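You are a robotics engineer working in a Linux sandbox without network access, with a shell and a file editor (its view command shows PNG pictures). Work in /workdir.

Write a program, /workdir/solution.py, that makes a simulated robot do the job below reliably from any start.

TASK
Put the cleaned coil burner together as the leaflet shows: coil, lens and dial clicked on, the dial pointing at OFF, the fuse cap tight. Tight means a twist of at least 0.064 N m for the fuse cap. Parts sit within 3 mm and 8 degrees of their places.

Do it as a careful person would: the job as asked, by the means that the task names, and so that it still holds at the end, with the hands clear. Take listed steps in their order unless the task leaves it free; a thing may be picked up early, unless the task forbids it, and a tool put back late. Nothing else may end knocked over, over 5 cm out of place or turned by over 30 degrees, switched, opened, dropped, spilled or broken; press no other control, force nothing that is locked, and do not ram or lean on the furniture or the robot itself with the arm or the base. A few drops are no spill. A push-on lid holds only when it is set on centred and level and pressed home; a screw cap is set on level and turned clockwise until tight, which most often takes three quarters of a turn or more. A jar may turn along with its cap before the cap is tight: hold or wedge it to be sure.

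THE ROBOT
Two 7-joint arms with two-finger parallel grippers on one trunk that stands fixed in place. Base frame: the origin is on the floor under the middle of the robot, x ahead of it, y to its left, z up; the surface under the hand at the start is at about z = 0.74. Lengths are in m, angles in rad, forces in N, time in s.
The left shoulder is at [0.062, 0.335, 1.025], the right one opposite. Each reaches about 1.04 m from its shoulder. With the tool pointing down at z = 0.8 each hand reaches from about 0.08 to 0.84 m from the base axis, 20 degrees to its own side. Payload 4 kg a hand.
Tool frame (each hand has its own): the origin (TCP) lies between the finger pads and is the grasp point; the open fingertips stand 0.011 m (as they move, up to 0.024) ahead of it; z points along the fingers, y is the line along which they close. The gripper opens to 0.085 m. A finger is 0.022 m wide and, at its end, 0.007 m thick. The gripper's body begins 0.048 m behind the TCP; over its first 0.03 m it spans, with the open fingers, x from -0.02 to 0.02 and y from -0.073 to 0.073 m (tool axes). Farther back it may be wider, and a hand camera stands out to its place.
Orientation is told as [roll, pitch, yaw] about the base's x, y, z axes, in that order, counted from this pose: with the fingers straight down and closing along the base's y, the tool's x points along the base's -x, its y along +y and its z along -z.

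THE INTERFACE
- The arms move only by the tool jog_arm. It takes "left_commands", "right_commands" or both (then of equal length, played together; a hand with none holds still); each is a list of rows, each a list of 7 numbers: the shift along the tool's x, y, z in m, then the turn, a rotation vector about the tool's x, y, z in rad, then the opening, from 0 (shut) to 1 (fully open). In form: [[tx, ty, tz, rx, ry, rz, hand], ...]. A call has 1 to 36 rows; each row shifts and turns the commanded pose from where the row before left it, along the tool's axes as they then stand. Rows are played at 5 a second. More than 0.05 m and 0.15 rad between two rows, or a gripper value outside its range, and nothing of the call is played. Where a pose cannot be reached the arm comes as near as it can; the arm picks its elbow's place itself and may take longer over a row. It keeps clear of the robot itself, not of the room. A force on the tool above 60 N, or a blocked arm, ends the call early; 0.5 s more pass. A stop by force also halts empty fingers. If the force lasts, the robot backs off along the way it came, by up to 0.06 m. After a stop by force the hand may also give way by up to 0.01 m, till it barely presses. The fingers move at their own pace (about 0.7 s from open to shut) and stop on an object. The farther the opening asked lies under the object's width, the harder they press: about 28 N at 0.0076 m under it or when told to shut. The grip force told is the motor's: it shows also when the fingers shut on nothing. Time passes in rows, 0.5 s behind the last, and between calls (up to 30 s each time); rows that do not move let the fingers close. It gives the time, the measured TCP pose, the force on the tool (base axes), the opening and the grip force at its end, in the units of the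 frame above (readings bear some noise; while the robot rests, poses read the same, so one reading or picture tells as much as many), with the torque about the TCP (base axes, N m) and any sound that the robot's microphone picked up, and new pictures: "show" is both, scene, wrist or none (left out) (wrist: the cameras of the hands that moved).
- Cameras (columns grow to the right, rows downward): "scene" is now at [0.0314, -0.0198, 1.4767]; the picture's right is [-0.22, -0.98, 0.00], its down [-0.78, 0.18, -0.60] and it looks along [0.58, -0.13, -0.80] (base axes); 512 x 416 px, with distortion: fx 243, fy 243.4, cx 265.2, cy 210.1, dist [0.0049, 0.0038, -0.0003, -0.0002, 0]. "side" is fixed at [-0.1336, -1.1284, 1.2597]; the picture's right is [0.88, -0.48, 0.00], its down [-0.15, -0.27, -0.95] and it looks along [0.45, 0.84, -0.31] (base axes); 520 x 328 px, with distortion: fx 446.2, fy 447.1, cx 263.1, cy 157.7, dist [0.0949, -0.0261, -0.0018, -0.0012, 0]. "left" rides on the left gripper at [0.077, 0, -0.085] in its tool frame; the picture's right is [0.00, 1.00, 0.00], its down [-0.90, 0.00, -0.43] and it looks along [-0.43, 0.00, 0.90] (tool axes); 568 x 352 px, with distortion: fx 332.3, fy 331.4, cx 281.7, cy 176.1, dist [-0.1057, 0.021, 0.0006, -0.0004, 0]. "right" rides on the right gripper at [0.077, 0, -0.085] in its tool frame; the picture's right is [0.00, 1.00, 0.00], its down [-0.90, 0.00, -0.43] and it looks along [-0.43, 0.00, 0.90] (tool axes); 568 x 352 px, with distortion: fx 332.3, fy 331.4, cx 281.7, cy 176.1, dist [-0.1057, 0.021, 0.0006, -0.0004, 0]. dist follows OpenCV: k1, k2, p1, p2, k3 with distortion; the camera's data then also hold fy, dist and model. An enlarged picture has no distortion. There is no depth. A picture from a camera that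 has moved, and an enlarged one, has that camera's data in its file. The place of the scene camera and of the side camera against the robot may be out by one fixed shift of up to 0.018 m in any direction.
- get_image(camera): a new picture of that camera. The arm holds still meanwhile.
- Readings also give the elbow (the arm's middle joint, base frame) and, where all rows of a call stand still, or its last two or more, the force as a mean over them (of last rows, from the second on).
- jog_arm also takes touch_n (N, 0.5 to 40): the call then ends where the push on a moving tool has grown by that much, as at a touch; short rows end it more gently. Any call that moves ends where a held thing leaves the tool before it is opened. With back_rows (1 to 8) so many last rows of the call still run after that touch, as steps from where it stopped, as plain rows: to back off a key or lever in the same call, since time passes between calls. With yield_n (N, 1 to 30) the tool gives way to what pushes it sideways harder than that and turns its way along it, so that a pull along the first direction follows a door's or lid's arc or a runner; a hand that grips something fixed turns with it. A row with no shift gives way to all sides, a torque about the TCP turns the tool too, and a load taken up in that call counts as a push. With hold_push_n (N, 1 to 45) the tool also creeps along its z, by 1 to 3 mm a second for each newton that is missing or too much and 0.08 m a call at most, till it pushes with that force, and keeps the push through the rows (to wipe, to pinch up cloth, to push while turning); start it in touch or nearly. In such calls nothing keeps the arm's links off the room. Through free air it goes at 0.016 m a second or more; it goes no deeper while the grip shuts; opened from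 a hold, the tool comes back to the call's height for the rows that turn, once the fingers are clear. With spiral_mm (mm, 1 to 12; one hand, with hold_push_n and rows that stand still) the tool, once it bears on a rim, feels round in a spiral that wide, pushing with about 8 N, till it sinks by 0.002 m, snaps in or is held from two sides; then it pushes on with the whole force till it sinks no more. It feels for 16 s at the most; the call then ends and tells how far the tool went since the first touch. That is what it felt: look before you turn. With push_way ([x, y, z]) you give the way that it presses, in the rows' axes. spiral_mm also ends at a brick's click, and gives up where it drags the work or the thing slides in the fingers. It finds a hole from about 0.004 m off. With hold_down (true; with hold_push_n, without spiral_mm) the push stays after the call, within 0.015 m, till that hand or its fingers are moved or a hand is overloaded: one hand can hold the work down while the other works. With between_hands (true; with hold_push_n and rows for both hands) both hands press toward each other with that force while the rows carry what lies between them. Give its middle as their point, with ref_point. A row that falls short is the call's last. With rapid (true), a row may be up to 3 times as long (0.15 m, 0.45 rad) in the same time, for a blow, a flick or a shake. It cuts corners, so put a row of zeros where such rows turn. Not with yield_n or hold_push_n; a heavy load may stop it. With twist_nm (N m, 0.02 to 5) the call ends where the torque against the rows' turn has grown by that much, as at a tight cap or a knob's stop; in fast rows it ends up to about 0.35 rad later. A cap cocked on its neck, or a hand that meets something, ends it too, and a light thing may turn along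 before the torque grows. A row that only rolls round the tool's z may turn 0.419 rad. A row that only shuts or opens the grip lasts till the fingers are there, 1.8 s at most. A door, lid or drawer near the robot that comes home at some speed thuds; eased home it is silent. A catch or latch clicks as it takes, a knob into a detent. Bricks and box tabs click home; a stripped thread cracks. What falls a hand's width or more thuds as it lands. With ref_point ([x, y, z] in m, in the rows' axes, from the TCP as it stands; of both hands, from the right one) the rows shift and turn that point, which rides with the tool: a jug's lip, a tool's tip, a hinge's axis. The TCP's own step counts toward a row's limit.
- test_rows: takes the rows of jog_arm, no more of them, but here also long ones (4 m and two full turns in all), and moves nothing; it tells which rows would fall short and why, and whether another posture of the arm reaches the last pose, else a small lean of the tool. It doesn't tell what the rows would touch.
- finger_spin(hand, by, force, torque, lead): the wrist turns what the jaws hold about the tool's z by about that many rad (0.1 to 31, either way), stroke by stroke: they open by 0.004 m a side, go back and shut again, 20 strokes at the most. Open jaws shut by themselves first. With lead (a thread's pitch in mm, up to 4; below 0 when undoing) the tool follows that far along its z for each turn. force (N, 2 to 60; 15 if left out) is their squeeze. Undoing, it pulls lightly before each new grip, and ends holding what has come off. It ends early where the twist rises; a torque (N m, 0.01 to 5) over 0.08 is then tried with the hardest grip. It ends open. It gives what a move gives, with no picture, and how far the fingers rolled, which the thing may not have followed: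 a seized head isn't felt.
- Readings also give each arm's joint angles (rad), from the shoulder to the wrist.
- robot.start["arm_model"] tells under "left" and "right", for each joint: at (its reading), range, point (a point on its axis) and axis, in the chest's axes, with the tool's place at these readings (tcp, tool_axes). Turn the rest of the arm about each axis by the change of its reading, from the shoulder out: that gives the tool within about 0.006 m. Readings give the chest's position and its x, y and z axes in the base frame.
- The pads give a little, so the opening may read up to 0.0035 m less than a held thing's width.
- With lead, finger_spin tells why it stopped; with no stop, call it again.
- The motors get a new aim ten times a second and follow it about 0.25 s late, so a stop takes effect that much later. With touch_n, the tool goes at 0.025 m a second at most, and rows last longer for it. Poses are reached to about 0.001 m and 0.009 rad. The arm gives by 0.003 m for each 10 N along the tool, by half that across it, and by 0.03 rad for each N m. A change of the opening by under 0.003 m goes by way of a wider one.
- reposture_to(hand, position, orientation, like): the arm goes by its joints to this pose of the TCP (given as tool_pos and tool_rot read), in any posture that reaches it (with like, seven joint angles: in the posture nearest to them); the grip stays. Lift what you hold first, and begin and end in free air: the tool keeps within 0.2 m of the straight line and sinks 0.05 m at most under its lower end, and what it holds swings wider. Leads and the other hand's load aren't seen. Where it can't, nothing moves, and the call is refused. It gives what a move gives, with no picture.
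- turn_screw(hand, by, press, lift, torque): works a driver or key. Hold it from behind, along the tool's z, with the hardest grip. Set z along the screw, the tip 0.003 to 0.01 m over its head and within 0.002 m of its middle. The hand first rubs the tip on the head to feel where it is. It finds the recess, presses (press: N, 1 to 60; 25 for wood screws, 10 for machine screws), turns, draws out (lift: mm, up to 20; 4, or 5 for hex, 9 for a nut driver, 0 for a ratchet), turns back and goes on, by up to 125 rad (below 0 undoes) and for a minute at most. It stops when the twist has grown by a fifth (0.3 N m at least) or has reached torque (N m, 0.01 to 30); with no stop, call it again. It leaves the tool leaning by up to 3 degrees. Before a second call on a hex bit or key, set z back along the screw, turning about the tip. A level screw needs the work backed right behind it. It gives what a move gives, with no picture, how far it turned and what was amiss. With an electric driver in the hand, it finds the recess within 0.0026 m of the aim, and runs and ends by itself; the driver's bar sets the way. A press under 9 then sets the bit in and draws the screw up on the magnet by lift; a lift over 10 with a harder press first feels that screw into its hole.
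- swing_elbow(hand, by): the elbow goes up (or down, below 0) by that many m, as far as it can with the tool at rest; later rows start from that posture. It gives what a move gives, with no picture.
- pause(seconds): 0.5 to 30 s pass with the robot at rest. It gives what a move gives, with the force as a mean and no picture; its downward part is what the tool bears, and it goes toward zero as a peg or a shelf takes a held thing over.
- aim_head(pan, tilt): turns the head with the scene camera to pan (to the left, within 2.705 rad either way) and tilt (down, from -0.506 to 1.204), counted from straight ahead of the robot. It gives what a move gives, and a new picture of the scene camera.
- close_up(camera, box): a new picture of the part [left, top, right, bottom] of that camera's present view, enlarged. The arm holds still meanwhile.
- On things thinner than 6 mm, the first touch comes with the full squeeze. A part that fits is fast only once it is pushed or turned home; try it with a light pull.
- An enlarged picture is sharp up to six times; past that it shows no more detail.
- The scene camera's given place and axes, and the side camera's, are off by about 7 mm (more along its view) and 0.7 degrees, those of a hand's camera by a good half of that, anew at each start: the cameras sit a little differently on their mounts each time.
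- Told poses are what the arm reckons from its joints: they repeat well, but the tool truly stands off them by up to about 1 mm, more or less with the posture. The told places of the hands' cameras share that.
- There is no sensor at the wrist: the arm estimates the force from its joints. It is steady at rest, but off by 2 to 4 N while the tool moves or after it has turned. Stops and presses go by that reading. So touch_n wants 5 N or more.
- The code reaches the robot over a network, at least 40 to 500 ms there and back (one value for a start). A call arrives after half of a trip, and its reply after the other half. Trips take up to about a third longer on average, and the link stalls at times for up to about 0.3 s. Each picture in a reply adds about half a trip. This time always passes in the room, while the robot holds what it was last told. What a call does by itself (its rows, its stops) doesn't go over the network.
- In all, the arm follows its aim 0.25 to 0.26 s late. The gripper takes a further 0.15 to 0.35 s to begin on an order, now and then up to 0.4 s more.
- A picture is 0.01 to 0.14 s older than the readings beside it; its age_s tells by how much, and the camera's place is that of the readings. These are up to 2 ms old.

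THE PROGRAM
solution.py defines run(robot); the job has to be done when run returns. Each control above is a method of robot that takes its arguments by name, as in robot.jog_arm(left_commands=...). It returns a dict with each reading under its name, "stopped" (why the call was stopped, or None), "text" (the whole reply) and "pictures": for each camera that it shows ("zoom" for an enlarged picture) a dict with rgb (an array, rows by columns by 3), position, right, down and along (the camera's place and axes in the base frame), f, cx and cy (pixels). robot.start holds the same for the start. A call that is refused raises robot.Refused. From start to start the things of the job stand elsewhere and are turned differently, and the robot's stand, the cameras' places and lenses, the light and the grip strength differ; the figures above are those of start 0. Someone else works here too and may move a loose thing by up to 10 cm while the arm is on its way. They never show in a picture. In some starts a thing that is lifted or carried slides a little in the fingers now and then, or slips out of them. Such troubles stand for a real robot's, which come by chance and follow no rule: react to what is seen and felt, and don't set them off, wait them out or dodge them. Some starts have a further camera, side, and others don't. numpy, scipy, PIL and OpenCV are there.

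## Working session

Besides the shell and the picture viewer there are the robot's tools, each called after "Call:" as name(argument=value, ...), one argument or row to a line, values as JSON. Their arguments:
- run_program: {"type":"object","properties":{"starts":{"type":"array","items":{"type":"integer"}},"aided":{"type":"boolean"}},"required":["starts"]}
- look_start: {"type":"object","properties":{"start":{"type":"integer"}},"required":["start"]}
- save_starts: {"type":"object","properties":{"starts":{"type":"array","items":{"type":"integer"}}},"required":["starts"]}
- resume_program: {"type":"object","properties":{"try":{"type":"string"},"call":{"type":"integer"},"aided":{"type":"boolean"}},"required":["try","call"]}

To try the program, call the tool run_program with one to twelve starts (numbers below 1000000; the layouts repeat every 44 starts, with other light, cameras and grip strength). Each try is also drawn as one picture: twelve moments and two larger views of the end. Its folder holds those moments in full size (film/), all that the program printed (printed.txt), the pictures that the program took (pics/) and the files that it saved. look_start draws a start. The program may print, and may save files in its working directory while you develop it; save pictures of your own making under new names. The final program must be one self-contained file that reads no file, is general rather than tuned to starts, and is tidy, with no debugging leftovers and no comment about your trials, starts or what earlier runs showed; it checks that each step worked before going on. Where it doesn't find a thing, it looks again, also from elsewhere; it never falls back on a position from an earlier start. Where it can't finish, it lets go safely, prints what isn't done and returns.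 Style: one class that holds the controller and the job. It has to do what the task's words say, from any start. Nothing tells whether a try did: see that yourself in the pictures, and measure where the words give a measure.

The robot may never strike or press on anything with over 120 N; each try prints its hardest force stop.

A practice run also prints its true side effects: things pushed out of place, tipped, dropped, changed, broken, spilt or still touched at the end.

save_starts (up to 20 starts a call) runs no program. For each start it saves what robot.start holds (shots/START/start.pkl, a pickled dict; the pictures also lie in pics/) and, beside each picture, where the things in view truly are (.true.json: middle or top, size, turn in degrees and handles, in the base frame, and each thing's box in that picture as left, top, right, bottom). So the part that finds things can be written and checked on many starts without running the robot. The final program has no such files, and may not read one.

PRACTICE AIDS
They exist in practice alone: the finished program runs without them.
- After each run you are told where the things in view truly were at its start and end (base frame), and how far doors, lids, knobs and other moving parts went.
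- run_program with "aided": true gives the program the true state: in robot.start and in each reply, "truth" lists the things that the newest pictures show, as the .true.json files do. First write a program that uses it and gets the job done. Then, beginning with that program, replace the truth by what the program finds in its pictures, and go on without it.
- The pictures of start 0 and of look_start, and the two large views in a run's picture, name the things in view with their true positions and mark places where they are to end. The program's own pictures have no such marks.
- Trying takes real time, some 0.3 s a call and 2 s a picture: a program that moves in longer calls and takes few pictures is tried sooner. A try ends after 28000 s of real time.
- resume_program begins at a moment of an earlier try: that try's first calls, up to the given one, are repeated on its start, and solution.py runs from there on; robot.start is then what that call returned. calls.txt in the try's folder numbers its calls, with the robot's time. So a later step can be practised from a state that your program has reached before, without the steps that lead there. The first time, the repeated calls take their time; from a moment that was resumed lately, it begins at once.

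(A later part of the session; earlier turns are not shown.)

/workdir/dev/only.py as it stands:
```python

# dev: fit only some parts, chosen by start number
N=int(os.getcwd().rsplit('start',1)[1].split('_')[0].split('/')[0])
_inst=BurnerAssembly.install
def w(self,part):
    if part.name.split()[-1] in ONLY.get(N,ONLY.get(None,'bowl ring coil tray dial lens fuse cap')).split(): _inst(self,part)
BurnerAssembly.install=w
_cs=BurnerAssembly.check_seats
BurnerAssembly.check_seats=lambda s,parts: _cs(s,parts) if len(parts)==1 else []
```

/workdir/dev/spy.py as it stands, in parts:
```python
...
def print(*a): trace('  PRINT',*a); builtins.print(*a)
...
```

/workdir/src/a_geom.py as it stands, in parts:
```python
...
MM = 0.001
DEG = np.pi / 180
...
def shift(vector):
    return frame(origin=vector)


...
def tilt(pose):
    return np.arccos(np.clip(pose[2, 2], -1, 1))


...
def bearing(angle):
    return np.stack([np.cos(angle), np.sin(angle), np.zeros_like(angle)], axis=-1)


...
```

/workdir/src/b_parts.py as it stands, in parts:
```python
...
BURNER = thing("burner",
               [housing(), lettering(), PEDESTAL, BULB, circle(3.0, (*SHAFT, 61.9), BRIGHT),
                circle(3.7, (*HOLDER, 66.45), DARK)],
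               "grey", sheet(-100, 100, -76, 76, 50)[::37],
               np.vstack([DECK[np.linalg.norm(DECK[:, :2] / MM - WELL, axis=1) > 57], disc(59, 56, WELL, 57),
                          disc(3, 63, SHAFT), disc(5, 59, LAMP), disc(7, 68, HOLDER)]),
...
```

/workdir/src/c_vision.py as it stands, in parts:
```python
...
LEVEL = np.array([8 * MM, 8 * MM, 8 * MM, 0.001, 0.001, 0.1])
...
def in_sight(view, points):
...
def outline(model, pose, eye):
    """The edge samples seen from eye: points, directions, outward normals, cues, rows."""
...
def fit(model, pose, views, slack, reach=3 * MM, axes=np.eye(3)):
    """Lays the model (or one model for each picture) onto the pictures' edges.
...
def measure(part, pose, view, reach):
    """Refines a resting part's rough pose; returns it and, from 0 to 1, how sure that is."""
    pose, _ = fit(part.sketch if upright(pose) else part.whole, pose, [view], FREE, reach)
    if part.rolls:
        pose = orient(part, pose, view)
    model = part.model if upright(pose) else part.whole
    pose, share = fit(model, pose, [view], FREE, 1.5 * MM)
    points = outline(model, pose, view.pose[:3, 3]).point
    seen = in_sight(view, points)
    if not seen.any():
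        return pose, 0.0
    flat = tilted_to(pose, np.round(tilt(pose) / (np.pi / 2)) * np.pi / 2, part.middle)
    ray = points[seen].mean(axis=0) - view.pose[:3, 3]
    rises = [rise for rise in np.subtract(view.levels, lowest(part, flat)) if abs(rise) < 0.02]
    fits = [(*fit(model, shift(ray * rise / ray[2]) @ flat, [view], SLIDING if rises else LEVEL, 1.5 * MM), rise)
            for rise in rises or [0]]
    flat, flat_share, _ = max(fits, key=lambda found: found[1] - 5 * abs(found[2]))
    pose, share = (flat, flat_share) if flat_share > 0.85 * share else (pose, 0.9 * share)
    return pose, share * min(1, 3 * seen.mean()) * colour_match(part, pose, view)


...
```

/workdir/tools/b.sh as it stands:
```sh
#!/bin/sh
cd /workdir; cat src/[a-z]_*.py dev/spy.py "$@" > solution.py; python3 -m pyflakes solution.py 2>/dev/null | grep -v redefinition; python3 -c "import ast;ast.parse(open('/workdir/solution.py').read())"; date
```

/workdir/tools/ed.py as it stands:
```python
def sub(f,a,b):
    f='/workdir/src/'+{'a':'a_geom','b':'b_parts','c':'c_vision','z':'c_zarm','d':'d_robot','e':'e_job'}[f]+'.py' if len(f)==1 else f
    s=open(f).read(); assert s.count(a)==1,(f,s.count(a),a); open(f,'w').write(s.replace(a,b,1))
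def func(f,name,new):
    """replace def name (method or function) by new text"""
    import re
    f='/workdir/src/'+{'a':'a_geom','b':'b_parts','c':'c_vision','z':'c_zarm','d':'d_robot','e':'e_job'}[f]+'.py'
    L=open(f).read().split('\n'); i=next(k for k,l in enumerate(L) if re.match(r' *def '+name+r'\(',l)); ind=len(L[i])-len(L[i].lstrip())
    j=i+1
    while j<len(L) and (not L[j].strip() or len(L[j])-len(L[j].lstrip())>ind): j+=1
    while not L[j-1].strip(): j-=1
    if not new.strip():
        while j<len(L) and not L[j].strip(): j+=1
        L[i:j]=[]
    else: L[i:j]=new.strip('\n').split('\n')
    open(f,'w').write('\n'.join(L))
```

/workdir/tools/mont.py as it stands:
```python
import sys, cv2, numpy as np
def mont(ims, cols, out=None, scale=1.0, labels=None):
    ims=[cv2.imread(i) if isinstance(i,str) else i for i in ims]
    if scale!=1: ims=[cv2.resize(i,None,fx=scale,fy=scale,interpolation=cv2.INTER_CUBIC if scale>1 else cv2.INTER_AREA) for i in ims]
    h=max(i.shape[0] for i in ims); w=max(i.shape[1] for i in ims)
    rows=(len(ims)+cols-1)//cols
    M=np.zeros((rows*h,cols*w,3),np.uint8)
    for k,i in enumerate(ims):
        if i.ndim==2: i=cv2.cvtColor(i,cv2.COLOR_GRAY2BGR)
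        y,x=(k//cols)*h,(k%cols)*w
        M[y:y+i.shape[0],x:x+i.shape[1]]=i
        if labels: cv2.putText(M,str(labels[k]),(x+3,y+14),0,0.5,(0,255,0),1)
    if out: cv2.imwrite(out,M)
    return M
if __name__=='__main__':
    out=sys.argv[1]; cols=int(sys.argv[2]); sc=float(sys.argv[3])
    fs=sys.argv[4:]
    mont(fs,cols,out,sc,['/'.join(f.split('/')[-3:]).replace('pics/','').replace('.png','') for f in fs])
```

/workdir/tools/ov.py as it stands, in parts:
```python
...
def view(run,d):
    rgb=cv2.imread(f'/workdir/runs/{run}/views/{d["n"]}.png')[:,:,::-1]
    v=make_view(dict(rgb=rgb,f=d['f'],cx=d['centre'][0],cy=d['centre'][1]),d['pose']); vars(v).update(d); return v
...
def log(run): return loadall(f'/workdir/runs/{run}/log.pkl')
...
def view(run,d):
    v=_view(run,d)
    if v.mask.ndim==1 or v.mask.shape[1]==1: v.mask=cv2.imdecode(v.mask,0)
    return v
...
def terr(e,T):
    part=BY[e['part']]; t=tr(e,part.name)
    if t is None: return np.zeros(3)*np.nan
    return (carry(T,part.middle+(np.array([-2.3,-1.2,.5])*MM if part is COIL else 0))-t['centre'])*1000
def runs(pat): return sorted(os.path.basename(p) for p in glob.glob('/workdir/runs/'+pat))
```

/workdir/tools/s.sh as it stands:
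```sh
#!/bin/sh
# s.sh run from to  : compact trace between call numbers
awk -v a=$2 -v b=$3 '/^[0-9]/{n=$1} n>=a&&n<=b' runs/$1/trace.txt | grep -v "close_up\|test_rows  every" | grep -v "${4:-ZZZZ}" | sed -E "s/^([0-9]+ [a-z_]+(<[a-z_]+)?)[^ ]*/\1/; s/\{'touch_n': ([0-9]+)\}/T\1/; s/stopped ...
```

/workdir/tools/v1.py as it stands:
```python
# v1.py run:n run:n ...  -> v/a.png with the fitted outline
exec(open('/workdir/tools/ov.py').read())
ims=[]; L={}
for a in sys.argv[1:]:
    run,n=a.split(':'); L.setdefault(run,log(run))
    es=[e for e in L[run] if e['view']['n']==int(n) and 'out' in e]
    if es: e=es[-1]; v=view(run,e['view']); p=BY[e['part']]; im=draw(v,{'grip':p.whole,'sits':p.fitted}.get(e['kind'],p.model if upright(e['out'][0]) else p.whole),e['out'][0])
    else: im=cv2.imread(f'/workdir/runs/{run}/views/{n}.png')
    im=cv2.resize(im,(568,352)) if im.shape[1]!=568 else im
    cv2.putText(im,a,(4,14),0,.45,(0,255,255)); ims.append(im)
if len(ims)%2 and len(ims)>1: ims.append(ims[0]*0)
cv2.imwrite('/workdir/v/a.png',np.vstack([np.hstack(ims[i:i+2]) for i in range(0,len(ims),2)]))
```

```bash
cd /workdir && cat > /tmp/e5.py <<'EOF'
exec(open('/workdir/tools/ed.py').read())
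sub('c','''    pose, share = (flat, flat_share) if flat_share > 0.85 * share else (pose, 0.9 * share)
    return pose, share * min(''','''    if flat_share > 0.85 * share or abs(tilt(pose) - tilt(flat)) < 4 * DEG:
        pose = flat
    return pose, max(flat_share, 0.9 * share) * min(''')
EOF
python3 /tmp/e5.py; cat > dev/cfg.py <<'EOF'
ONLY={14:'bowl ring cap',16:'bowl ring cap',7:'bowl ring dial lens fuse'}
DROP={7:{'dial':[(-.16,.02,.012,1.3)],'lens':[(-.15,.05,.015,1.3)],'fuse':[(-.135,-.075,.03,.45)]}}
EOF
tools/b.sh dev/cfg.py dev/only.py dev/drop.py
```

```text
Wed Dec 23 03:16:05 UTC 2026
```

Call:
run_program(
  starts=[14,16,7],
  aided=true,
)

```text
start 14: the program ran to its end; ended at 481 s after 213 calls; force stops 0; side effects: none; picture: runs/014_start14/film.png
truly, at the start (base frame, m): drip bowl middle [0.341, 0.236, 0.759], turned -44.0 degrees; trim ring middle [0.521, 0.254, 0.755], turned -90.0 degrees; fuse middle [0.331, -0.081, 0.766], turned -90.0 degrees; crumb tray middle [0.406, -0.178, 0.762], turned -90.0 degrees; heating coil middle [0.531, -0.171, 0.76], turned 27.0 degrees; heat dial middle [0.333, 0.054, 0.76], turned -35.0 degrees; lamp lens middle [0.299, 0.126, 0.757], turned -55.0 degrees; fuse cap middle [0.255, 0.04, 0.751], turned 86.0 degrees; yellow shaker middle [0.661, 0.339, 0.766], turned -90.0 degrees; white cruet middle [0.666, 0.269, 0.778], turned -50.0 degrees; coil burner middle [0.502, 0.054, 0.784], turned -90.0 degrees; green teacup middle [0.674, 0.189, 0.773], turned -90.0 degrees; blue napkin middle [0.594, 0.504, 0.761], its own corners [[0.541, 0.618, 0.741], [0.585, 0.514, 0.741], [0.635, 0.408, 0.741], [0.639, 0.56, 0.742]], 21% lying open; bamboo board middle [0.451, 0.054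, 0.752], turned -90.0 degrees; dinner tray middle [0.394, 0.534, 0.749], turned -90.0 degrees; sesame tin middle [0.556, -0.31, 0.759], turned -82.0 degrees
truly, at the end (base frame, m): drip bowl middle [0.527, 0.054, 0.787], turned -66.0 degrees; trim ring middle [0.526, 0.054, 0.805], turned -113.0 degrees; fuse middle [0.331, -0.081, 0.766], turned -90.0 degrees; crumb tray middle [0.406, -0.178, 0.762], turned -90.0 degrees; heating coil middle [0.531, -0.171, 0.76], turned 27.0 degrees; heat dial middle [0.333, 0.054, 0.76], turned -35.0 degrees; lamp lens middle [0.299, 0.126, 0.757], turned -55.0 degrees; fuse cap middle [0.425, 0.0, 0.823], turned 158.0 degrees; mirin flask middle [0.391, -0.355, 0.756], turned -94.0 degrees; tamari flask middle [0.316, -0.355, 0.756], turned -87.0 degrees; starch packet middle [0.471, -0.353, 0.758], turned -85.0 degrees; dinner tray middle [0.394, 0.534, 0.749], turned -90.0 degrees; brown carton left bottom flap middle [0.336, -0.525, 0.748], turned to 0.0 degrees (shut 90.0, open 0.0); brown carton left wall middle [0.416, -0.525, 0.748], turned to 2.0 degrees (shut 90.0, open 0.0); ginger tin middle [0.561, -0.39, 0.76], turned -102.0 degrees; brown carton front bottom flap middle [0.332, -0.555, 0.742], turned to 0.0 degrees (shut 90.0, open 0.0)
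truly, parts that move: brown carton left bottom flap turns from 90 (shut) to 0 (open) degrees: 0 at the start, 0 to 0 on the way, 0 at the end; brown carton left wall turns from 90 (shut) to 0 (open) degrees: 2 at the start, 2 to 2 on the way, 2 at the end; brown carton front bottom flap turns from 90 (shut) to 0 (open) degrees: 0 at the start, 0 to 0 on the way, 0 at the end
The trim ring: stopped in row 18 (left hand): the held thing left the tool; the commanded pose is now the measured one.
The trim ring: the burner is not where it was.
The trim ring: the fingers did not close on its grip.
The fuse cap: a pose was out of the arm's reach.
Not fitted: heating coil, crumb tray, heat dial, lamp lens, fuse.

start 16: the program ran to its end; ended at 186 s after 108 calls; force stops 0; side effects: none; picture: runs/014_start16/film.png
truly, at the start (base frame, m): drip bowl middle [0.257, 0.156, 0.759], turned 97.0 degrees; trim ring middle [0.459, 0.192, 0.755], turned 83.0 degrees; fuse middle [0.281, -0.181, 0.766], turned -90.0 degrees; crumb tray middle [0.344, -0.276, 0.762], turned 87.0 degrees; heating coil middle [0.488, -0.265, 0.76], turned 68.0 degrees; heat dial middle [0.213, -0.005, 0.75], turned -44.0 degrees; lamp lens middle [0.385, 0.064, 0.757], turned 117.0 degrees; fuse cap middle [0.198, -0.063, 0.751], turned 94.0 degrees; sesame tin middle [0.506, -0.41, 0.759], turned -82.0 degrees; starch packet middle [0.421, -0.453, 0.758], turned -85.0 degrees; coil burner middle [0.452, -0.046, 0.784], turned -90.0 degrees; mirin flask middle [0.341, -0.455, 0.756], turned -94.0 degrees; white cruet middle [0.616, 0.169, 0.778], turned -50.0 degrees; ginger tin middle [0.511, -0.49, 0.76], turned -102.0 degrees; green teacup middle [0.624,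 0.089, 0.773], turned -90.0 degrees; yellow shaker middle [0.611, 0.239, 0.766], turned -90.0 degrees
truly, at the end (base frame, m): drip bowl middle [0.477, -0.045, 0.787], turned 97.0 degrees; trim ring middle [0.477, -0.047, 0.805], turned 60.0 degrees; fuse middle [0.281, -0.181, 0.766], turned -90.0 degrees; crumb tray middle [0.344, -0.276, 0.762], turned 87.0 degrees; heating coil middle [0.488, -0.265, 0.76], turned 68.0 degrees; heat dial middle [0.213, -0.005, 0.75], turned -44.0 degrees; lamp lens middle [0.385, 0.064, 0.757], turned 117.0 degrees; fuse cap middle [0.455, 0.13, 0.763], turned -87.0 degrees; white cruet middle [0.616, 0.169, 0.778], turned -50.0 degrees; coil burner middle [0.452, -0.046, 0.784], turned -90.0 degrees; green teacup middle [0.624, 0.089, 0.773], turned -90.0 degrees; yellow shaker middle [0.611, 0.239, 0.766], turned -90.0 degrees; bamboo board middle [0.401, -0.046, 0.752], turned -90.0 degrees; dinner tray middle [0.344, 0.434, 0.749], turned -90.0 degrees; blue napkin middle [0.544, 0.404, 0.761], its own corners [[0.491, 0.518, 0.741], [0.535, 0.414, 0.741], [0.585, 0.308, 0.741], [0.589, 0.46, 0.742]], 21% lying open; burner leaflet middle [0.773, -0.138, 0.873], turned -91.0 degrees
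truly, parts that move: brown carton left wall turns from 90 (shut) to 0 (open) degrees: 2 at the start, 2 to 2 on the way, 2 at the end
The fuse cap: a pose was out of the arm's reach.
Stopped: a pose was out of the arm's reach.
The hand stays above the table: a pose was out of the arm's reach.
Not fitted: heating coil, crumb tray, heat dial, lamp lens, fuse, fuse cap.

start 7: the program ran to its end; ended at 554 s after 273 calls; force stops 0; side effects: none; picture: runs/014_start7/film.png
truly, at the start (base frame, m): drip bowl middle [0.432, 0.266, 0.759], turned -18.0 degrees; trim ring middle [0.621, 0.254, 0.755], turned -90.0 degrees; fuse middle [0.431, -0.081, 0.766], turned -90.0 degrees; crumb tray middle [0.476, -0.214, 0.762], turned -22.0 degrees; heating coil middle [0.661, -0.173, 0.76], turned -117.0 degrees; heat dial middle [0.452, 0.057, 0.76], turned 37.0 degrees; lamp lens middle [0.424, 0.153, 0.757], turned 14.0 degrees; fuse cap middle [0.417, -0.004, 0.763], turned -15.0 degrees; tamari flask middle [0.416, -0.355, 0.756], turned -87.0 degrees; mirin flask middle [0.491, -0.355, 0.756], turned -94.0 degrees; coil burner middle [0.602, 0.054, 0.784], turned -90.0 degrees; dinner tray middle [0.494, 0.534, 0.749], turned -90.0 degrees; starch packet middle [0.571, -0.353, 0.758], turned -85.0 degrees; bamboo board middle [0.551, 0.054, 0.752], turned -90.0 degrees; sesame tin middle [0.656, -0.31, 0.759], turned -82.0 degrees; white cruet middle [0.766, 0.269, 0.778], turned -50.0 degrees
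truly, at the end (base frame, m): drip bowl middle [0.627, 0.054, 0.787], turned -15.0 degrees; trim ring middle [0.625, 0.054, 0.805], turned -109.0 degrees; fuse middle [0.431, -0.081, 0.766], turned -90.0 degrees; crumb tray middle [0.476, -0.214, 0.762], turned -22.0 degrees; heating coil middle [0.661, -0.173, 0.76], turned -117.0 degrees; heat dial middle [0.477, 0.073, 0.766], turned -177.0 degrees; lamp lens middle [0.424, 0.153, 0.757], turned 14.0 degrees; fuse cap middle [0.417, -0.004, 0.763], turned -15.0 degrees; tamari flask middle [0.416, -0.355, 0.756], turned -87.0 degrees; mirin flask middle [0.491, -0.355, 0.756], turned -94.0 degrees; brown carton left bottom flap middle [0.436, -0.525, 0.748], turned to 0.0 degrees (shut 90.0, open 0.0); dinner tray middle [0.494, 0.534, 0.749], turned -90.0 degrees; starch packet middle [0.571, -0.353, 0.758], turned -85.0 degrees; brown carton front bottom flap middle [0.432, -0.555, 0.742], turned to 0.0 degrees (shut 90.0, open 0.0); brown carton left wall middle [0.516, -0.525, 0.748], turned to 2.0 degrees (shut 90.0, open 0.0); brown carton middle [0.516, -0.555, 0.742], turned -90.0 degrees
truly, parts that move: brown carton left bottom flap turns from 90 (shut) to 0 (open) degrees: 0 at the start, 0 to 0 on the way, 0 at the end; brown carton front bottom flap turns from 90 (shut) to 0 (open) degrees: 0 at the start, 0 to 0 on the way, 0 at the end; brown carton left wall turns from 90 (shut) to 0 (open) degrees: 2 at the start, 2 to 2 on the way, 2 at the end
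The drip bowl: it no longer lies where it was seen.
The trim ring: stopped in row 8 (left hand): the held thing left the tool; the commanded pose is now the measured one.
The heat dial: dropped on purpose.
The heat dial: no grip on it is within reach.
The heat dial: no grip on it is within reach.
The heat dial: it no longer lies where it was seen.
The heat dial: no grip on it is within reach.
The heat dial: it no longer lies where it was seen.
The heat dial: no grip on it is within reach.
The heat dial: it no longer lies where it was seen.
The heat dial: no grip on it is within reach.
The heat dial: it no longer lies where it was seen.
The heat dial: no grip on it is within reach.
The heat dial: it no longer lies where it was seen.
Stopped: no way was found to fit the heat dial.
Not fitted: heating coil, crumb tray, heat dial, lamp lens, fuse, fuse cap.
```

```bash
cd /workdir && awk '/^[0-9]/{n=$1} /PRINT/{print n,$0}' runs/014_start14/trace.txt | cut -c1-80; W=190 tools/s.sh 014_start14 66 125 "CAND\|set_jaw\|align"
```

```text
71   PRINT The trim ring: stopped in row 18 (left hand): the held thing left the
93   PRINT The trim ring: the burner is not where it was.
110   PRINT The trim ring: the fingers did not close on its grip.
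171   PRINT The fuse cap: a pose was out of the arm's reach.
213   PRINT Not fitted: heating coil, crumb tray, heat dial, lamp lens, fuse.
66 advance<pick t123.8 l [587.4,253.3,795.0] [0.002,-0.003,1.569] F [-0.7,0.2,-0.4] o 0.023 0.0 T11 
67 pick<try_to_fit t125.1 l [588.4,253.3,795.0] [0.002,-0.003,1.569] F [-0.8,0.5,-0.5] o 0.023 0.0  
  HOVER 68 trim ring 0.98 t0 err(0.2 0.2 0.2 t0)
69 advance<pick t127.5 l [588.3,254.1,778.2] [0.002,0.007,1.569] F [1.6,-1.2,-0.2] o 0.023 0.0 T11 
   T trim ring [0.532,0.074,0.81] -109.0 4 [0.8,0.821]
71 carry_to<lower_on t133.2 l [587.8,34.6,857.4] [0.005,0.002,1.192] F [0.4,-1.8,-1.3] o 0.0 17.1  ['r18 the held thing left the tool; the commanded pose is now the measured one']
  LOWERED trim ring [23.3 5.9 79.7 h-111.5 t0.4] snap False
  PRINT The trim ring: r18 the held thing left the tool; the commanded pose is now the measured one.
73 release<let_go t136.4 l [588.2,35.9,899.2] [0.005,0.002,1.194] F [0.5,-1.1,-1.4] o 0.0082 0.1  
74 look_at<inspect t141.3 l [525.4,43.8,983.2] [0.004,-0.002,2.73] F [1.9,0.8,0.6] o 0.085 0.0  
  REC 76 burner [502.2 54.4 749.6 h-0.1 t0.0] 0.86 err(0.2 0.4 -0.4 t0 h-0) 0.7s
77 look_at<inspect t145.6 l [549.2,50.8,1034.7] [-0.002,0.0,2.762] F [2.7,1.1,1.7] o 0.085 0.1  
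  REC 79 trim ring [531.5 73.9 804.1 h0.0 t0.0] 0.86 err(-0.5 -0.1 -0.4 t4) 0.2s
  PLAN trim ring left cost 0.10 seat True yaw 2.75 tilt 0.00 yaw 2.75 tilt 0.00 2.6s
81 pick<try_to_fit t151.7 l [557.5,135.7,849.3] [-0.006,0.001,2.751] F [2.0,0.0,1.6] o 0.023 0.1  
82 advance<pick t152.9 l [557.4,136.0,849.2] [-0.006,0.001,2.752] F [0.0,0.0,0.1] o 0.023 0.0 T11 
83 pick<try_to_fit t154.2 l [556.6,135.7,849.4] [0.004,0.005,2.753] F [0.3,0.5,-0.4] o 0.023 0.1  
  HOVER 84 trim ring 0.89 t0 err(-1.0 0.5 -4.9 t4)
86 advance<pick t158.0 l [557.4,136.5,826.9] [-0.002,-0.007,2.744] F [0.0,0.4,-0.1] o 0.023 0.0 T11 
   T trim ring [0.531,0.076,0.81] -110.0 4 [0.799,0.821]
   T trim ring [0.525,0.055,0.84] -110.0 4 [0.829,0.851]
88 carry_to<lower_on t161.3 l [551.7,115.9,857.2] [0.0,-0.005,2.742] F [-0.7,0.9,-0.9] o 0.0129 22.6  
  GRIP 89 trim ring 0.66/0.67 [-0.1,-0.7,0.3,-2.4,55.9,3.7] err(0.4 0.0 -4.8 t4)
   T trim ring [0.527,0.054,0.84] -110.0 4 [0.827,0.853]
   T trim ring [0.527,0.054,0.824] -110.0 4 [0.811,0.837]
91 advance<carry_to t165.3 l [553.4,114.8,841.5] [-0.007,-0.061,2.742] F [0.0,-0.2,-0.6] o 0.0129 22.8 T11 
92 lower_on<try_to_fit t166.9 l [553.8,114.9,840.1] [-0.007,-0.061,2.742] F [-0.2,-0.5,-0.4] o 0.0129 23.0  
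  BURN 93 0.35 err(-0.3 0.0 -0.5 t0 h-0)
  LOWERED trim ring [24.2 0.3 62.2 h-22.6 t0.2] snap False
  PRINT The trim ring: the burner is not where it was.
   T trim ring [0.532,0.074,0.84] -110.0 4 [0.827,0.854]
94 let_go<install t168.9 l [558.5,134.7,857.9] [-0.004,-0.065,2.75] F [1.4,0.1,-1.4] o 0.0129 22.9  
   T trim ring [0.532,0.074,0.811] -110.0 5 [0.798,0.825]
95 advance<let_go t171.4 l [558.9,134.7,827.7] [0.0,-0.063,2.75] F [-0.5,-0.7,0.5] o 0.0129 22.7 T11 
97 release<let_go t174.6 l [558.6,135.0,899.5] [0.0,-0.061,2.751] F [0.2,-2.0,0.5] o 0.0211 0.0  
98 look_at<inspect t179.3 l [491.9,31.3,982.9] [0.005,0.004,1.131] F [-0.6,-1.5,-3.0] o 0.085 0.1  
  REC 100 burner [502.0 53.3 749.5 h-0.1 t0.0] 0.81 err(-0.0 -0.7 -0.5 t0 h-0) 0.8s
101 look_at<inspect t183.7 l [522.9,50.3,1004.7] [-0.002,-0.005,1.192] F [-0.9,-0.7,-2.0] o 0.085 0.0  
  REC 103 trim ring [532.8 74.1 801.9 h0.0 t0.0] 0.82 err(0.8 0.1 -2.6 t4) 0.2s
  PLAN trim ring left cost 0.14 seat True yaw 0.39 tilt 0.00 yaw 0.39 tilt 0.00 2.6s
105 pick<try_to_fit t189.8 l [506.9,135.6,847.3] [0.0,0.0,0.391] F [-0.3,-2.4,-2.3] o 0.023 0.1  
106 advance<pick t190.9 l [507.1,135.9,847.3] [0.0,0.0,0.391] F [0.1,0.1,0.1] o 0.023 0.2 T11 
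107 pick<try_to_fit t192.3 l [507.1,135.9,847.3] [0.0,0.0,0.391] F [0.1,0.1,0.2] o 0.023 0.1  
  HOVER 108 trim ring 0.85 t0 err(0.5 0.2 0.3 t4)
109 advance<pick t194.5 l [507.3,136.4,832.3] [0.0,0.0,0.391] F [-0.8,0.5,0.1] o 0.023 0.0 T11 
   T trim ring [0.528,0.078,0.81] -113.0 5 [0.797,0.823]
  PRINT The trim ring: the fingers did not close on its grip.
112 release<let_go t199.6 l [507.2,136.4,898.0] [0.0,0.0,0.391] F [-3.4,0.8,-0.8] o 0.0082 0.2  
113 look_at<inspect t204.6 l [525.9,42.7,982.4] [0.005,0.0,2.728] F [-1.2,2.3,2.6] o 0.0846 0.0  
  REC 115 burner [502.2 54.2 749.6 h-0.1 t0.0] 0.87 err(0.2 0.2 -0.4 t0 h-0) 0.6s
116 look_at<inspect t208.7 l [555.9,66.3,1009.5] [-0.002,0.0,2.796] F [-0.9,0.9,2.1] o 0.0846 0.1  
  REC 118 trim ring [527.4 78.4 803.7 h0.0 t4.1] 0.87 err(0.4 -0.2 -0.8 t4) 0.2s
  PLAN trim ring left cost 0.19 seat True yaw -2.35 tilt 0.07 yaw -2.36 tilt 0.00 2.9s
120 pick<try_to_fit t215.6 l [574.6,34.3,855.5] [0.049,-0.051,-2.355] F [-0.1,1.9,1.4] o 0.0238 0.1  
121 advance<pick t216.8 l [574.2,34.5,853.8] [0.047,-0.051,-2.356] F [-0.1,-0.6,0.2] o 0.0238 0.1 T11 
122 pick<try_to_fit t218.1 l [574.3,33.4,854.9] [0.047,-0.051,-2.356] F [-0.2,-0.6,-0.2] o 0.0238 0.1  
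  HOVER 123 trim ring 0.86 t4 err(0.2 -0.2 -0.7 t4)
124 advance<pick t220.5 l [574.5,33.2,835.2] [0.047,-0.051,-2.356] F [0.1,0.5,0.6] o 0.0238 0.0 T11 
   T trim ring [0.527,0.053,0.835] -113.0 1 [0.829,0.841]
```

```bash
cd /workdir && Q=1 W=330 tools/s.sh 014_start16 94 125 "CAND\|test_rows"; grep -B3 "out of reach" runs/014_start14/trace.txt | cut -c1-400
```

```text
  HOVER 94 fuse cap 1.00 t90 err(-0.1 0.1 -0.2 t90)
95 advance<pick t156.1 r [194.8,-63.0,763.2] [0.002,-0.002,0.063] F [-2.3,-0.5,4.3] o 0.034 0.2 q [-0.4,2.3,0.7,0.3,1.4,-0.16] T11 
96 set_jaw<pick t157.7 r [194.6,-62.7,764.1] [0.0,0.002,0.063] F [-0.6,1.0,5.4] o 0.0221 25.9 q [-0.4,2.3,0.7,0.3,1.4,-0.16]  
   T fuse cap [0.453,0.132,0.854] -125.0 83 [0.836,0.871]
97 carry_to<set_down t165.7 r [453.9,131.2,866.9] [0.002,0.14,2.423] F [-4.8,1.4,4.6] o 0.0221 26.3 q [0.4,1.1,-0.2,1.2,-1.5,-0.04]  
   T fuse cap [0.461,0.124,0.858] -90.0 28 [0.838,0.877]
98 carry_to<set_down t167.8 r [454.0,131.0,866.8] [-0.009,1.095,2.412] F [-5.8,1.5,8.3] o 0.0221 25.7 q [0.8,0.9,0.3,1.5,-1.9,0.08]  
  GRIP 99 fuse cap 0.72/0.72 [-0.0,-0.1,-0.2,0.0,0.0,-0.2] err(1.2 0.2 -0.2 t28)
   T fuse cap [0.461,0.125,0.774] -90.0 28 [0.755,0.794]
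100 advance<carry_to t172.5 r [453.5,131.6,783.7] [-0.009,1.092,2.414] F [1.4,-1.4,-0.4] o 0.0221 25.6 q [0.8,0.8,0.2,1.4,-2.0,0.09] T11 
   T fuse cap [0.461,0.125,0.767] -90.0 28 [0.748,0.787]
101 advance<set_down t174.5 r [453.6,131.4,776.1] [-0.012,1.101,2.407] F [-1.0,0.4,1.5] o 0.0221 26.0 q [0.8,0.8,0.2,1.4,-2.0,0.09] T11 ["r7 TOUCH"]
102 advance<set_down t175.9 r [453.8,131.3,776.2] [0.002,1.094,2.417] F [-0.1,-1.1,1.9] o 0.0221 25.2 q [0.8,0.8,0.2,1.4,-2.0,0.09] T11 ["r4 TOUCH"]
   T fuse cap [0.455,0.13,0.763] -87.0 0 [0.75,0.777]
103 set_jaw<release t177.4 r [453.7,131.4,775.9] [0.002,1.094,2.419] F [0.2,-1.1,0.9] o 0.0304 0.2 q [0.8,0.8,0.2,1.4,-2.0,0.09]  
104 release<set_down t179.3 r [453.7,131.1,900.0] [0.0,1.091,2.419] F [1.1,-1.2,0.4] o 0.0304 0.0 q [0.8,0.9,0.3,1.5,-1.9,0.07]  
105 use<locate t183.4 r [453.4,131.3,949.2] [-0.002,0.822,2.419] F [0.8,-0.1,-0.4] o 0.0304 0.1 q [1.9,0.9,-0.9,1.7,-1.2,0.09]  ['right hand out of reach,approached as far as the arm can: row 5 (row 5: the arm would meet the other arm; short by 0.0 m and 0.14 rad)']
  PRINT The fuse cap: a pose was out of the arm's reach.
106 set_jaw<release t184.2 r [453.5,131.2,949.1] [-0.002,0.822,2.419] F [0.4,-0.2,-0.9] o 0.0304 0.1 q [1.9,0.9,-0.9,1.7,-1.2,0.09]  
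107 release<let_go t184.9 r [453.5,131.2,949.0] [-0.002,0.822,2.419] F [0.1,-0.4,-0.7] o 0.0304 0.1 q [1.9,0.9,-0.9,1.7,-1.2,0.09]  ['right hand out of reach,approached as far as the arm can: row 1 (row 1: the arm would meet the other arm; short by 0.01 m and 0.0 rad)']
  PRINT Stopped: a pose was out of the arm's reach.
108 use t185.9 r [453.5,131.2,949.0] [-0.002,0.822,2.419] F [0.7,-1.6,-1.8] o 0.0304 0.1 q [1.9,0.9,-0.9,1.7,-1.2,0.09]  ['right hand out of reach,approached as far as the arm can: row 2 (row 2: the arm would meet the other arm; short by 0.0 m and 0.14 rad)']
  PRINT The hand stays above the table: a pose was out of the arm's reach.
  PRINT Not fitted: heating coil,crumb tray,heat dial,lamp lens,fuse,fuse cap.
  FINAL bowl(-1.0 -1.0 0.5 t0) ring(-1.0 1.0 0.5 t0) coil(-14.3 216.8 47.8 t0 h-158) tray(132.0 197.0 11.2 t0 h-177) dial(162.0 -41.0 60.6 t0 h-46) lens(-10.0 -56.0 50.3 t0) fuse(94.0 81.0 50.0 t0) cap(-79.9 -230.0 59.5 t0) elbow 0.38
      TRUTH fuse cap [0.508, 0.224, 0.763] -175.0 0 [0.75, 0.777]
169 set_jaw<release<set_down<try_t t306.3 r [500.9, 224.3, 777.1] [0.002, 1.114, 3.072] F [-0.9, 0.4, -0.8] o 0.0308 0.0 q [0.8, 1.2, 0.6, 0.7, -2.0, 0.08]  
170 release<set_down<try_to_fit<in t308.5 r [501.6, 224.5, 899.0] [0.002, 1.112, 3.072] F [-1.6, -0.6, -3.0] o 0.0308 0.0 q [0.8, 1.3, 0.6, 0.7, -1.8, 0.05]  
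171 use<locate<try_to_fit<install t311.7 r [501.0, 224.3, 949.4] [0.0, 0.066, 3.072] F [-2.8, -4.0, -0.2] o 0.0308 0.1 q [0.1, 0.1, -0.1, 1.8, -1.0, -0.02]  ['right hand out of reach, approached as far as the arm can: row 10 (row 10: joint 4 at its end (1 is at the shoulder); short by 0.001 m and 0.07 rad)']
```

```bash
cd /workdir && grep -E "^  (REC|HOVER|PLAN|PRINT)|TRUTH (heat|trim|drip)" runs/014_start7/trace.txt | grep -v "burner" | cut -c1-150 | head -44; grep "test_rows" runs/014_start7/trace.txt | grep -v every | cut -c1-250 | head -5; grep -h BURN runs/01[1234]*/trace.txt | awk '{print $3}' | sort -n | head -20 | tr '\n' ' '
```

```text
  REC 41 drip bowl [430.4 266.5 749.2 h-0.0 t0.0] 0.99 err(-1.6 0.5 -0.3 t0) 0.3s
  PLAN drip bowl left cost 0.00 seat True yaw 1.57 tilt 0.00 yaw 1.18 tilt 0.00 2.2s
      TRUTH drip bowl [0.434, 0.263, 0.76] -18.0 0 [0.75, 0.769]
      TRUTH drip bowl [0.464, 0.217, 0.759] -18.0 0 [0.75, 0.769]
  HOVER 46 drip bowl 0.10 t0 err(-33.4 52.7 -0.3 t0)
  PRINT The drip bowl: it no longer lies where it was seen.
  REC 54 drip bowl [462.4 217.1 749.4 h0.0 t0.0] 0.93 err(-1.6 0.1 -0.1 t0) 0.3s
  PLAN drip bowl left cost 0.06 seat True yaw 2.36 tilt 0.00 yaw 2.35 tilt 0.00 2.3s
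  HOVER 59 drip bowl 0.94 t0 err(-0.9 -0.0 -0.1 t0)
      TRUTH drip bowl [0.626, 0.054, 0.84] -15.0 0 [0.831, 0.85]
      TRUTH drip bowl [0.626, 0.054, 0.824] -15.0 0 [0.815, 0.834]
      TRUTH drip bowl [0.627, 0.054, 0.787] -15.0 0 [0.778, 0.797]
  REC 76 trim ring [619.4 253.4 749.1 h0.0 t0.0] 0.98 err(-1.6 -0.6 -0.4 t0) 0.2s
  PLAN trim ring left cost 0.07 seat True yaw 1.57 tilt 0.00 yaw 1.18 tilt 0.00 2.3s
  HOVER 81 trim ring 0.98 t0 err(-1.1 -0.8 -0.4 t0)
      TRUTH trim ring [0.624, 0.251, 0.755] -87.0 0 [0.75, 0.761]
  PRINT The trim ring: stopped in row 8 (left hand): the held thing left the tool; the commanded pose is now the measured one.
  REC 92 trim ring [622.0 249.5 749.0 h-0.0 t0.0] 0.99 err(-2.0 -1.5 -0.5 t0) 0.2s
  PLAN trim ring left cost 0.10 seat True yaw 2.75 tilt 0.00 yaw 2.35 tilt 0.00 2.5s
  HOVER 97 trim ring 0.99 t0 err(-1.4 -1.2 -0.5 t0)
      TRUTH trim ring [0.622, 0.25, 0.756] -86.0 0 [0.75, 0.761]
      TRUTH trim ring [0.625, 0.055, 0.836] -109.0 0 [0.83, 0.842]
      TRUTH trim ring [0.625, 0.055, 0.818] -109.0 0 [0.812, 0.824]
      TRUTH trim ring [0.625, 0.054, 0.808] -109.0 0 [0.802, 0.814]
      TRUTH trim ring [0.625, 0.054, 0.805] -109.0 0 [0.8, 0.811]
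  REC 115 heat dial [450.6 57.7 749.2 h127.0 t0.0] 0.90 err(-1.4 0.7 -1.0 t0 h0) 0.4s
  PLAN heat dial right cost 0.35 seat True yaw -0.53 tilt 0.00 yaw -2.75 tilt 0.00 10.7s
  HOVER 127 heat dial 0.81 t0 err(1.0 -1.2 -1.0 t0 h0)
      TRUTH heat dial [0.444, 0.073, 0.799] 8.0 71 [0.777, 0.822]
      TRUTH heat dial [0.469, 0.073, 0.766] 3.0 90 [0.749, 0.783]
      TRUTH heat dial [0.477, 0.073, 0.766] -177.0 90 [0.745, 0.787]
  PRINT The heat dial: dropped on purpose.
  REC 143 heat dial [476.0 82.6 766.3 h2.4 t90.0] 0.84 err(-0.6 -0.1 0.3 t90 h89) 0.5s
  PLAN heat dial none 1.5s
  PRINT The heat dial: no grip on it is within reach.
  REC 153 heat dial [475.3 64.6 765.1 h1.6 t90.0] 0.79 err(-2.0 1.4 -0.9 t90 h89) 0.9s
  PLAN heat dial none 1.5s
  PRINT The heat dial: no grip on it is within reach.
  REC 161 heat dial [470.6 65.7 755.2 h3.3 t90.0] 0.88 err(-7.0 2.4 -10.8 t90 h90) 0.4s
  PLAN heat dial right cost 6.45 seat False yaw -1.51 tilt 0.00 yaw 2.81 tilt 1.09 9.4s
  HOVER 169 heat dial 0.07 t90 err(-8.2 -1.2 -10.8 t90 h85)
  PRINT The heat dial: it no longer lies where it was seen.
  REC 177 heat dial [475.8 82.7 766.6 h3.9 t90.0] 0.90 err(-0.5 -0.1 0.6 t90 h91) 0.4s
  PLAN heat dial none 1.6s
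0.35 0.54 0.58 0.69 0.72 0.73 0.74 0.76 0.77 0.79 0.79 0.79 0.80 0.80 0.80 0.80 0.81 0.81 0.81 0.82 
```

```bash
cd /workdir && python3 tools/v1.py 014_start14:93 014_start7:143 014_start7:153 014_start7:161; cat > /tmp/t.py <<'EOF'
exec(open('/workdir/tools/ov.py').read())
rng=np.random.default_rng(0); W=[]
for run in runs('01[134]*'):
    for e in log(run):
        if e['kind']=='burner':
            v=view(run,e['view']); n=in_sight(v,outline(BURNER.model,e['guess'],v.pose[:3,3]).point).sum()
            if e['out'][1]<.72: print(run,v.n,round(e['out'][1],2),n,terr(e,e['out'][0]))
            W.append(fit(BURNER.model,shift(bearing(rng.random()*6.28)*rng.uniform(.006,.05))@e['guess'],[v],LEVEL/4,2.5*MM)[1])
print(len(W),np.percentile(W,[50,90,97,100]))
EOF
OMP_NUM_THREADS=1 python3 /tmp/t.py
```

```text
013_start5 152 0.54 149 [-0.22  0.02 -0.1 ]
014_start14 93 0.35 208 [-0.34  0.04 -0.5 ]
014_start14 130 0.69 167 [-0.14  0.34 -0.38]
014_start7 66 0.58 183 [-1.82  0.   -0.82]
102 [0.11 0.23 0.28 0.51]
```

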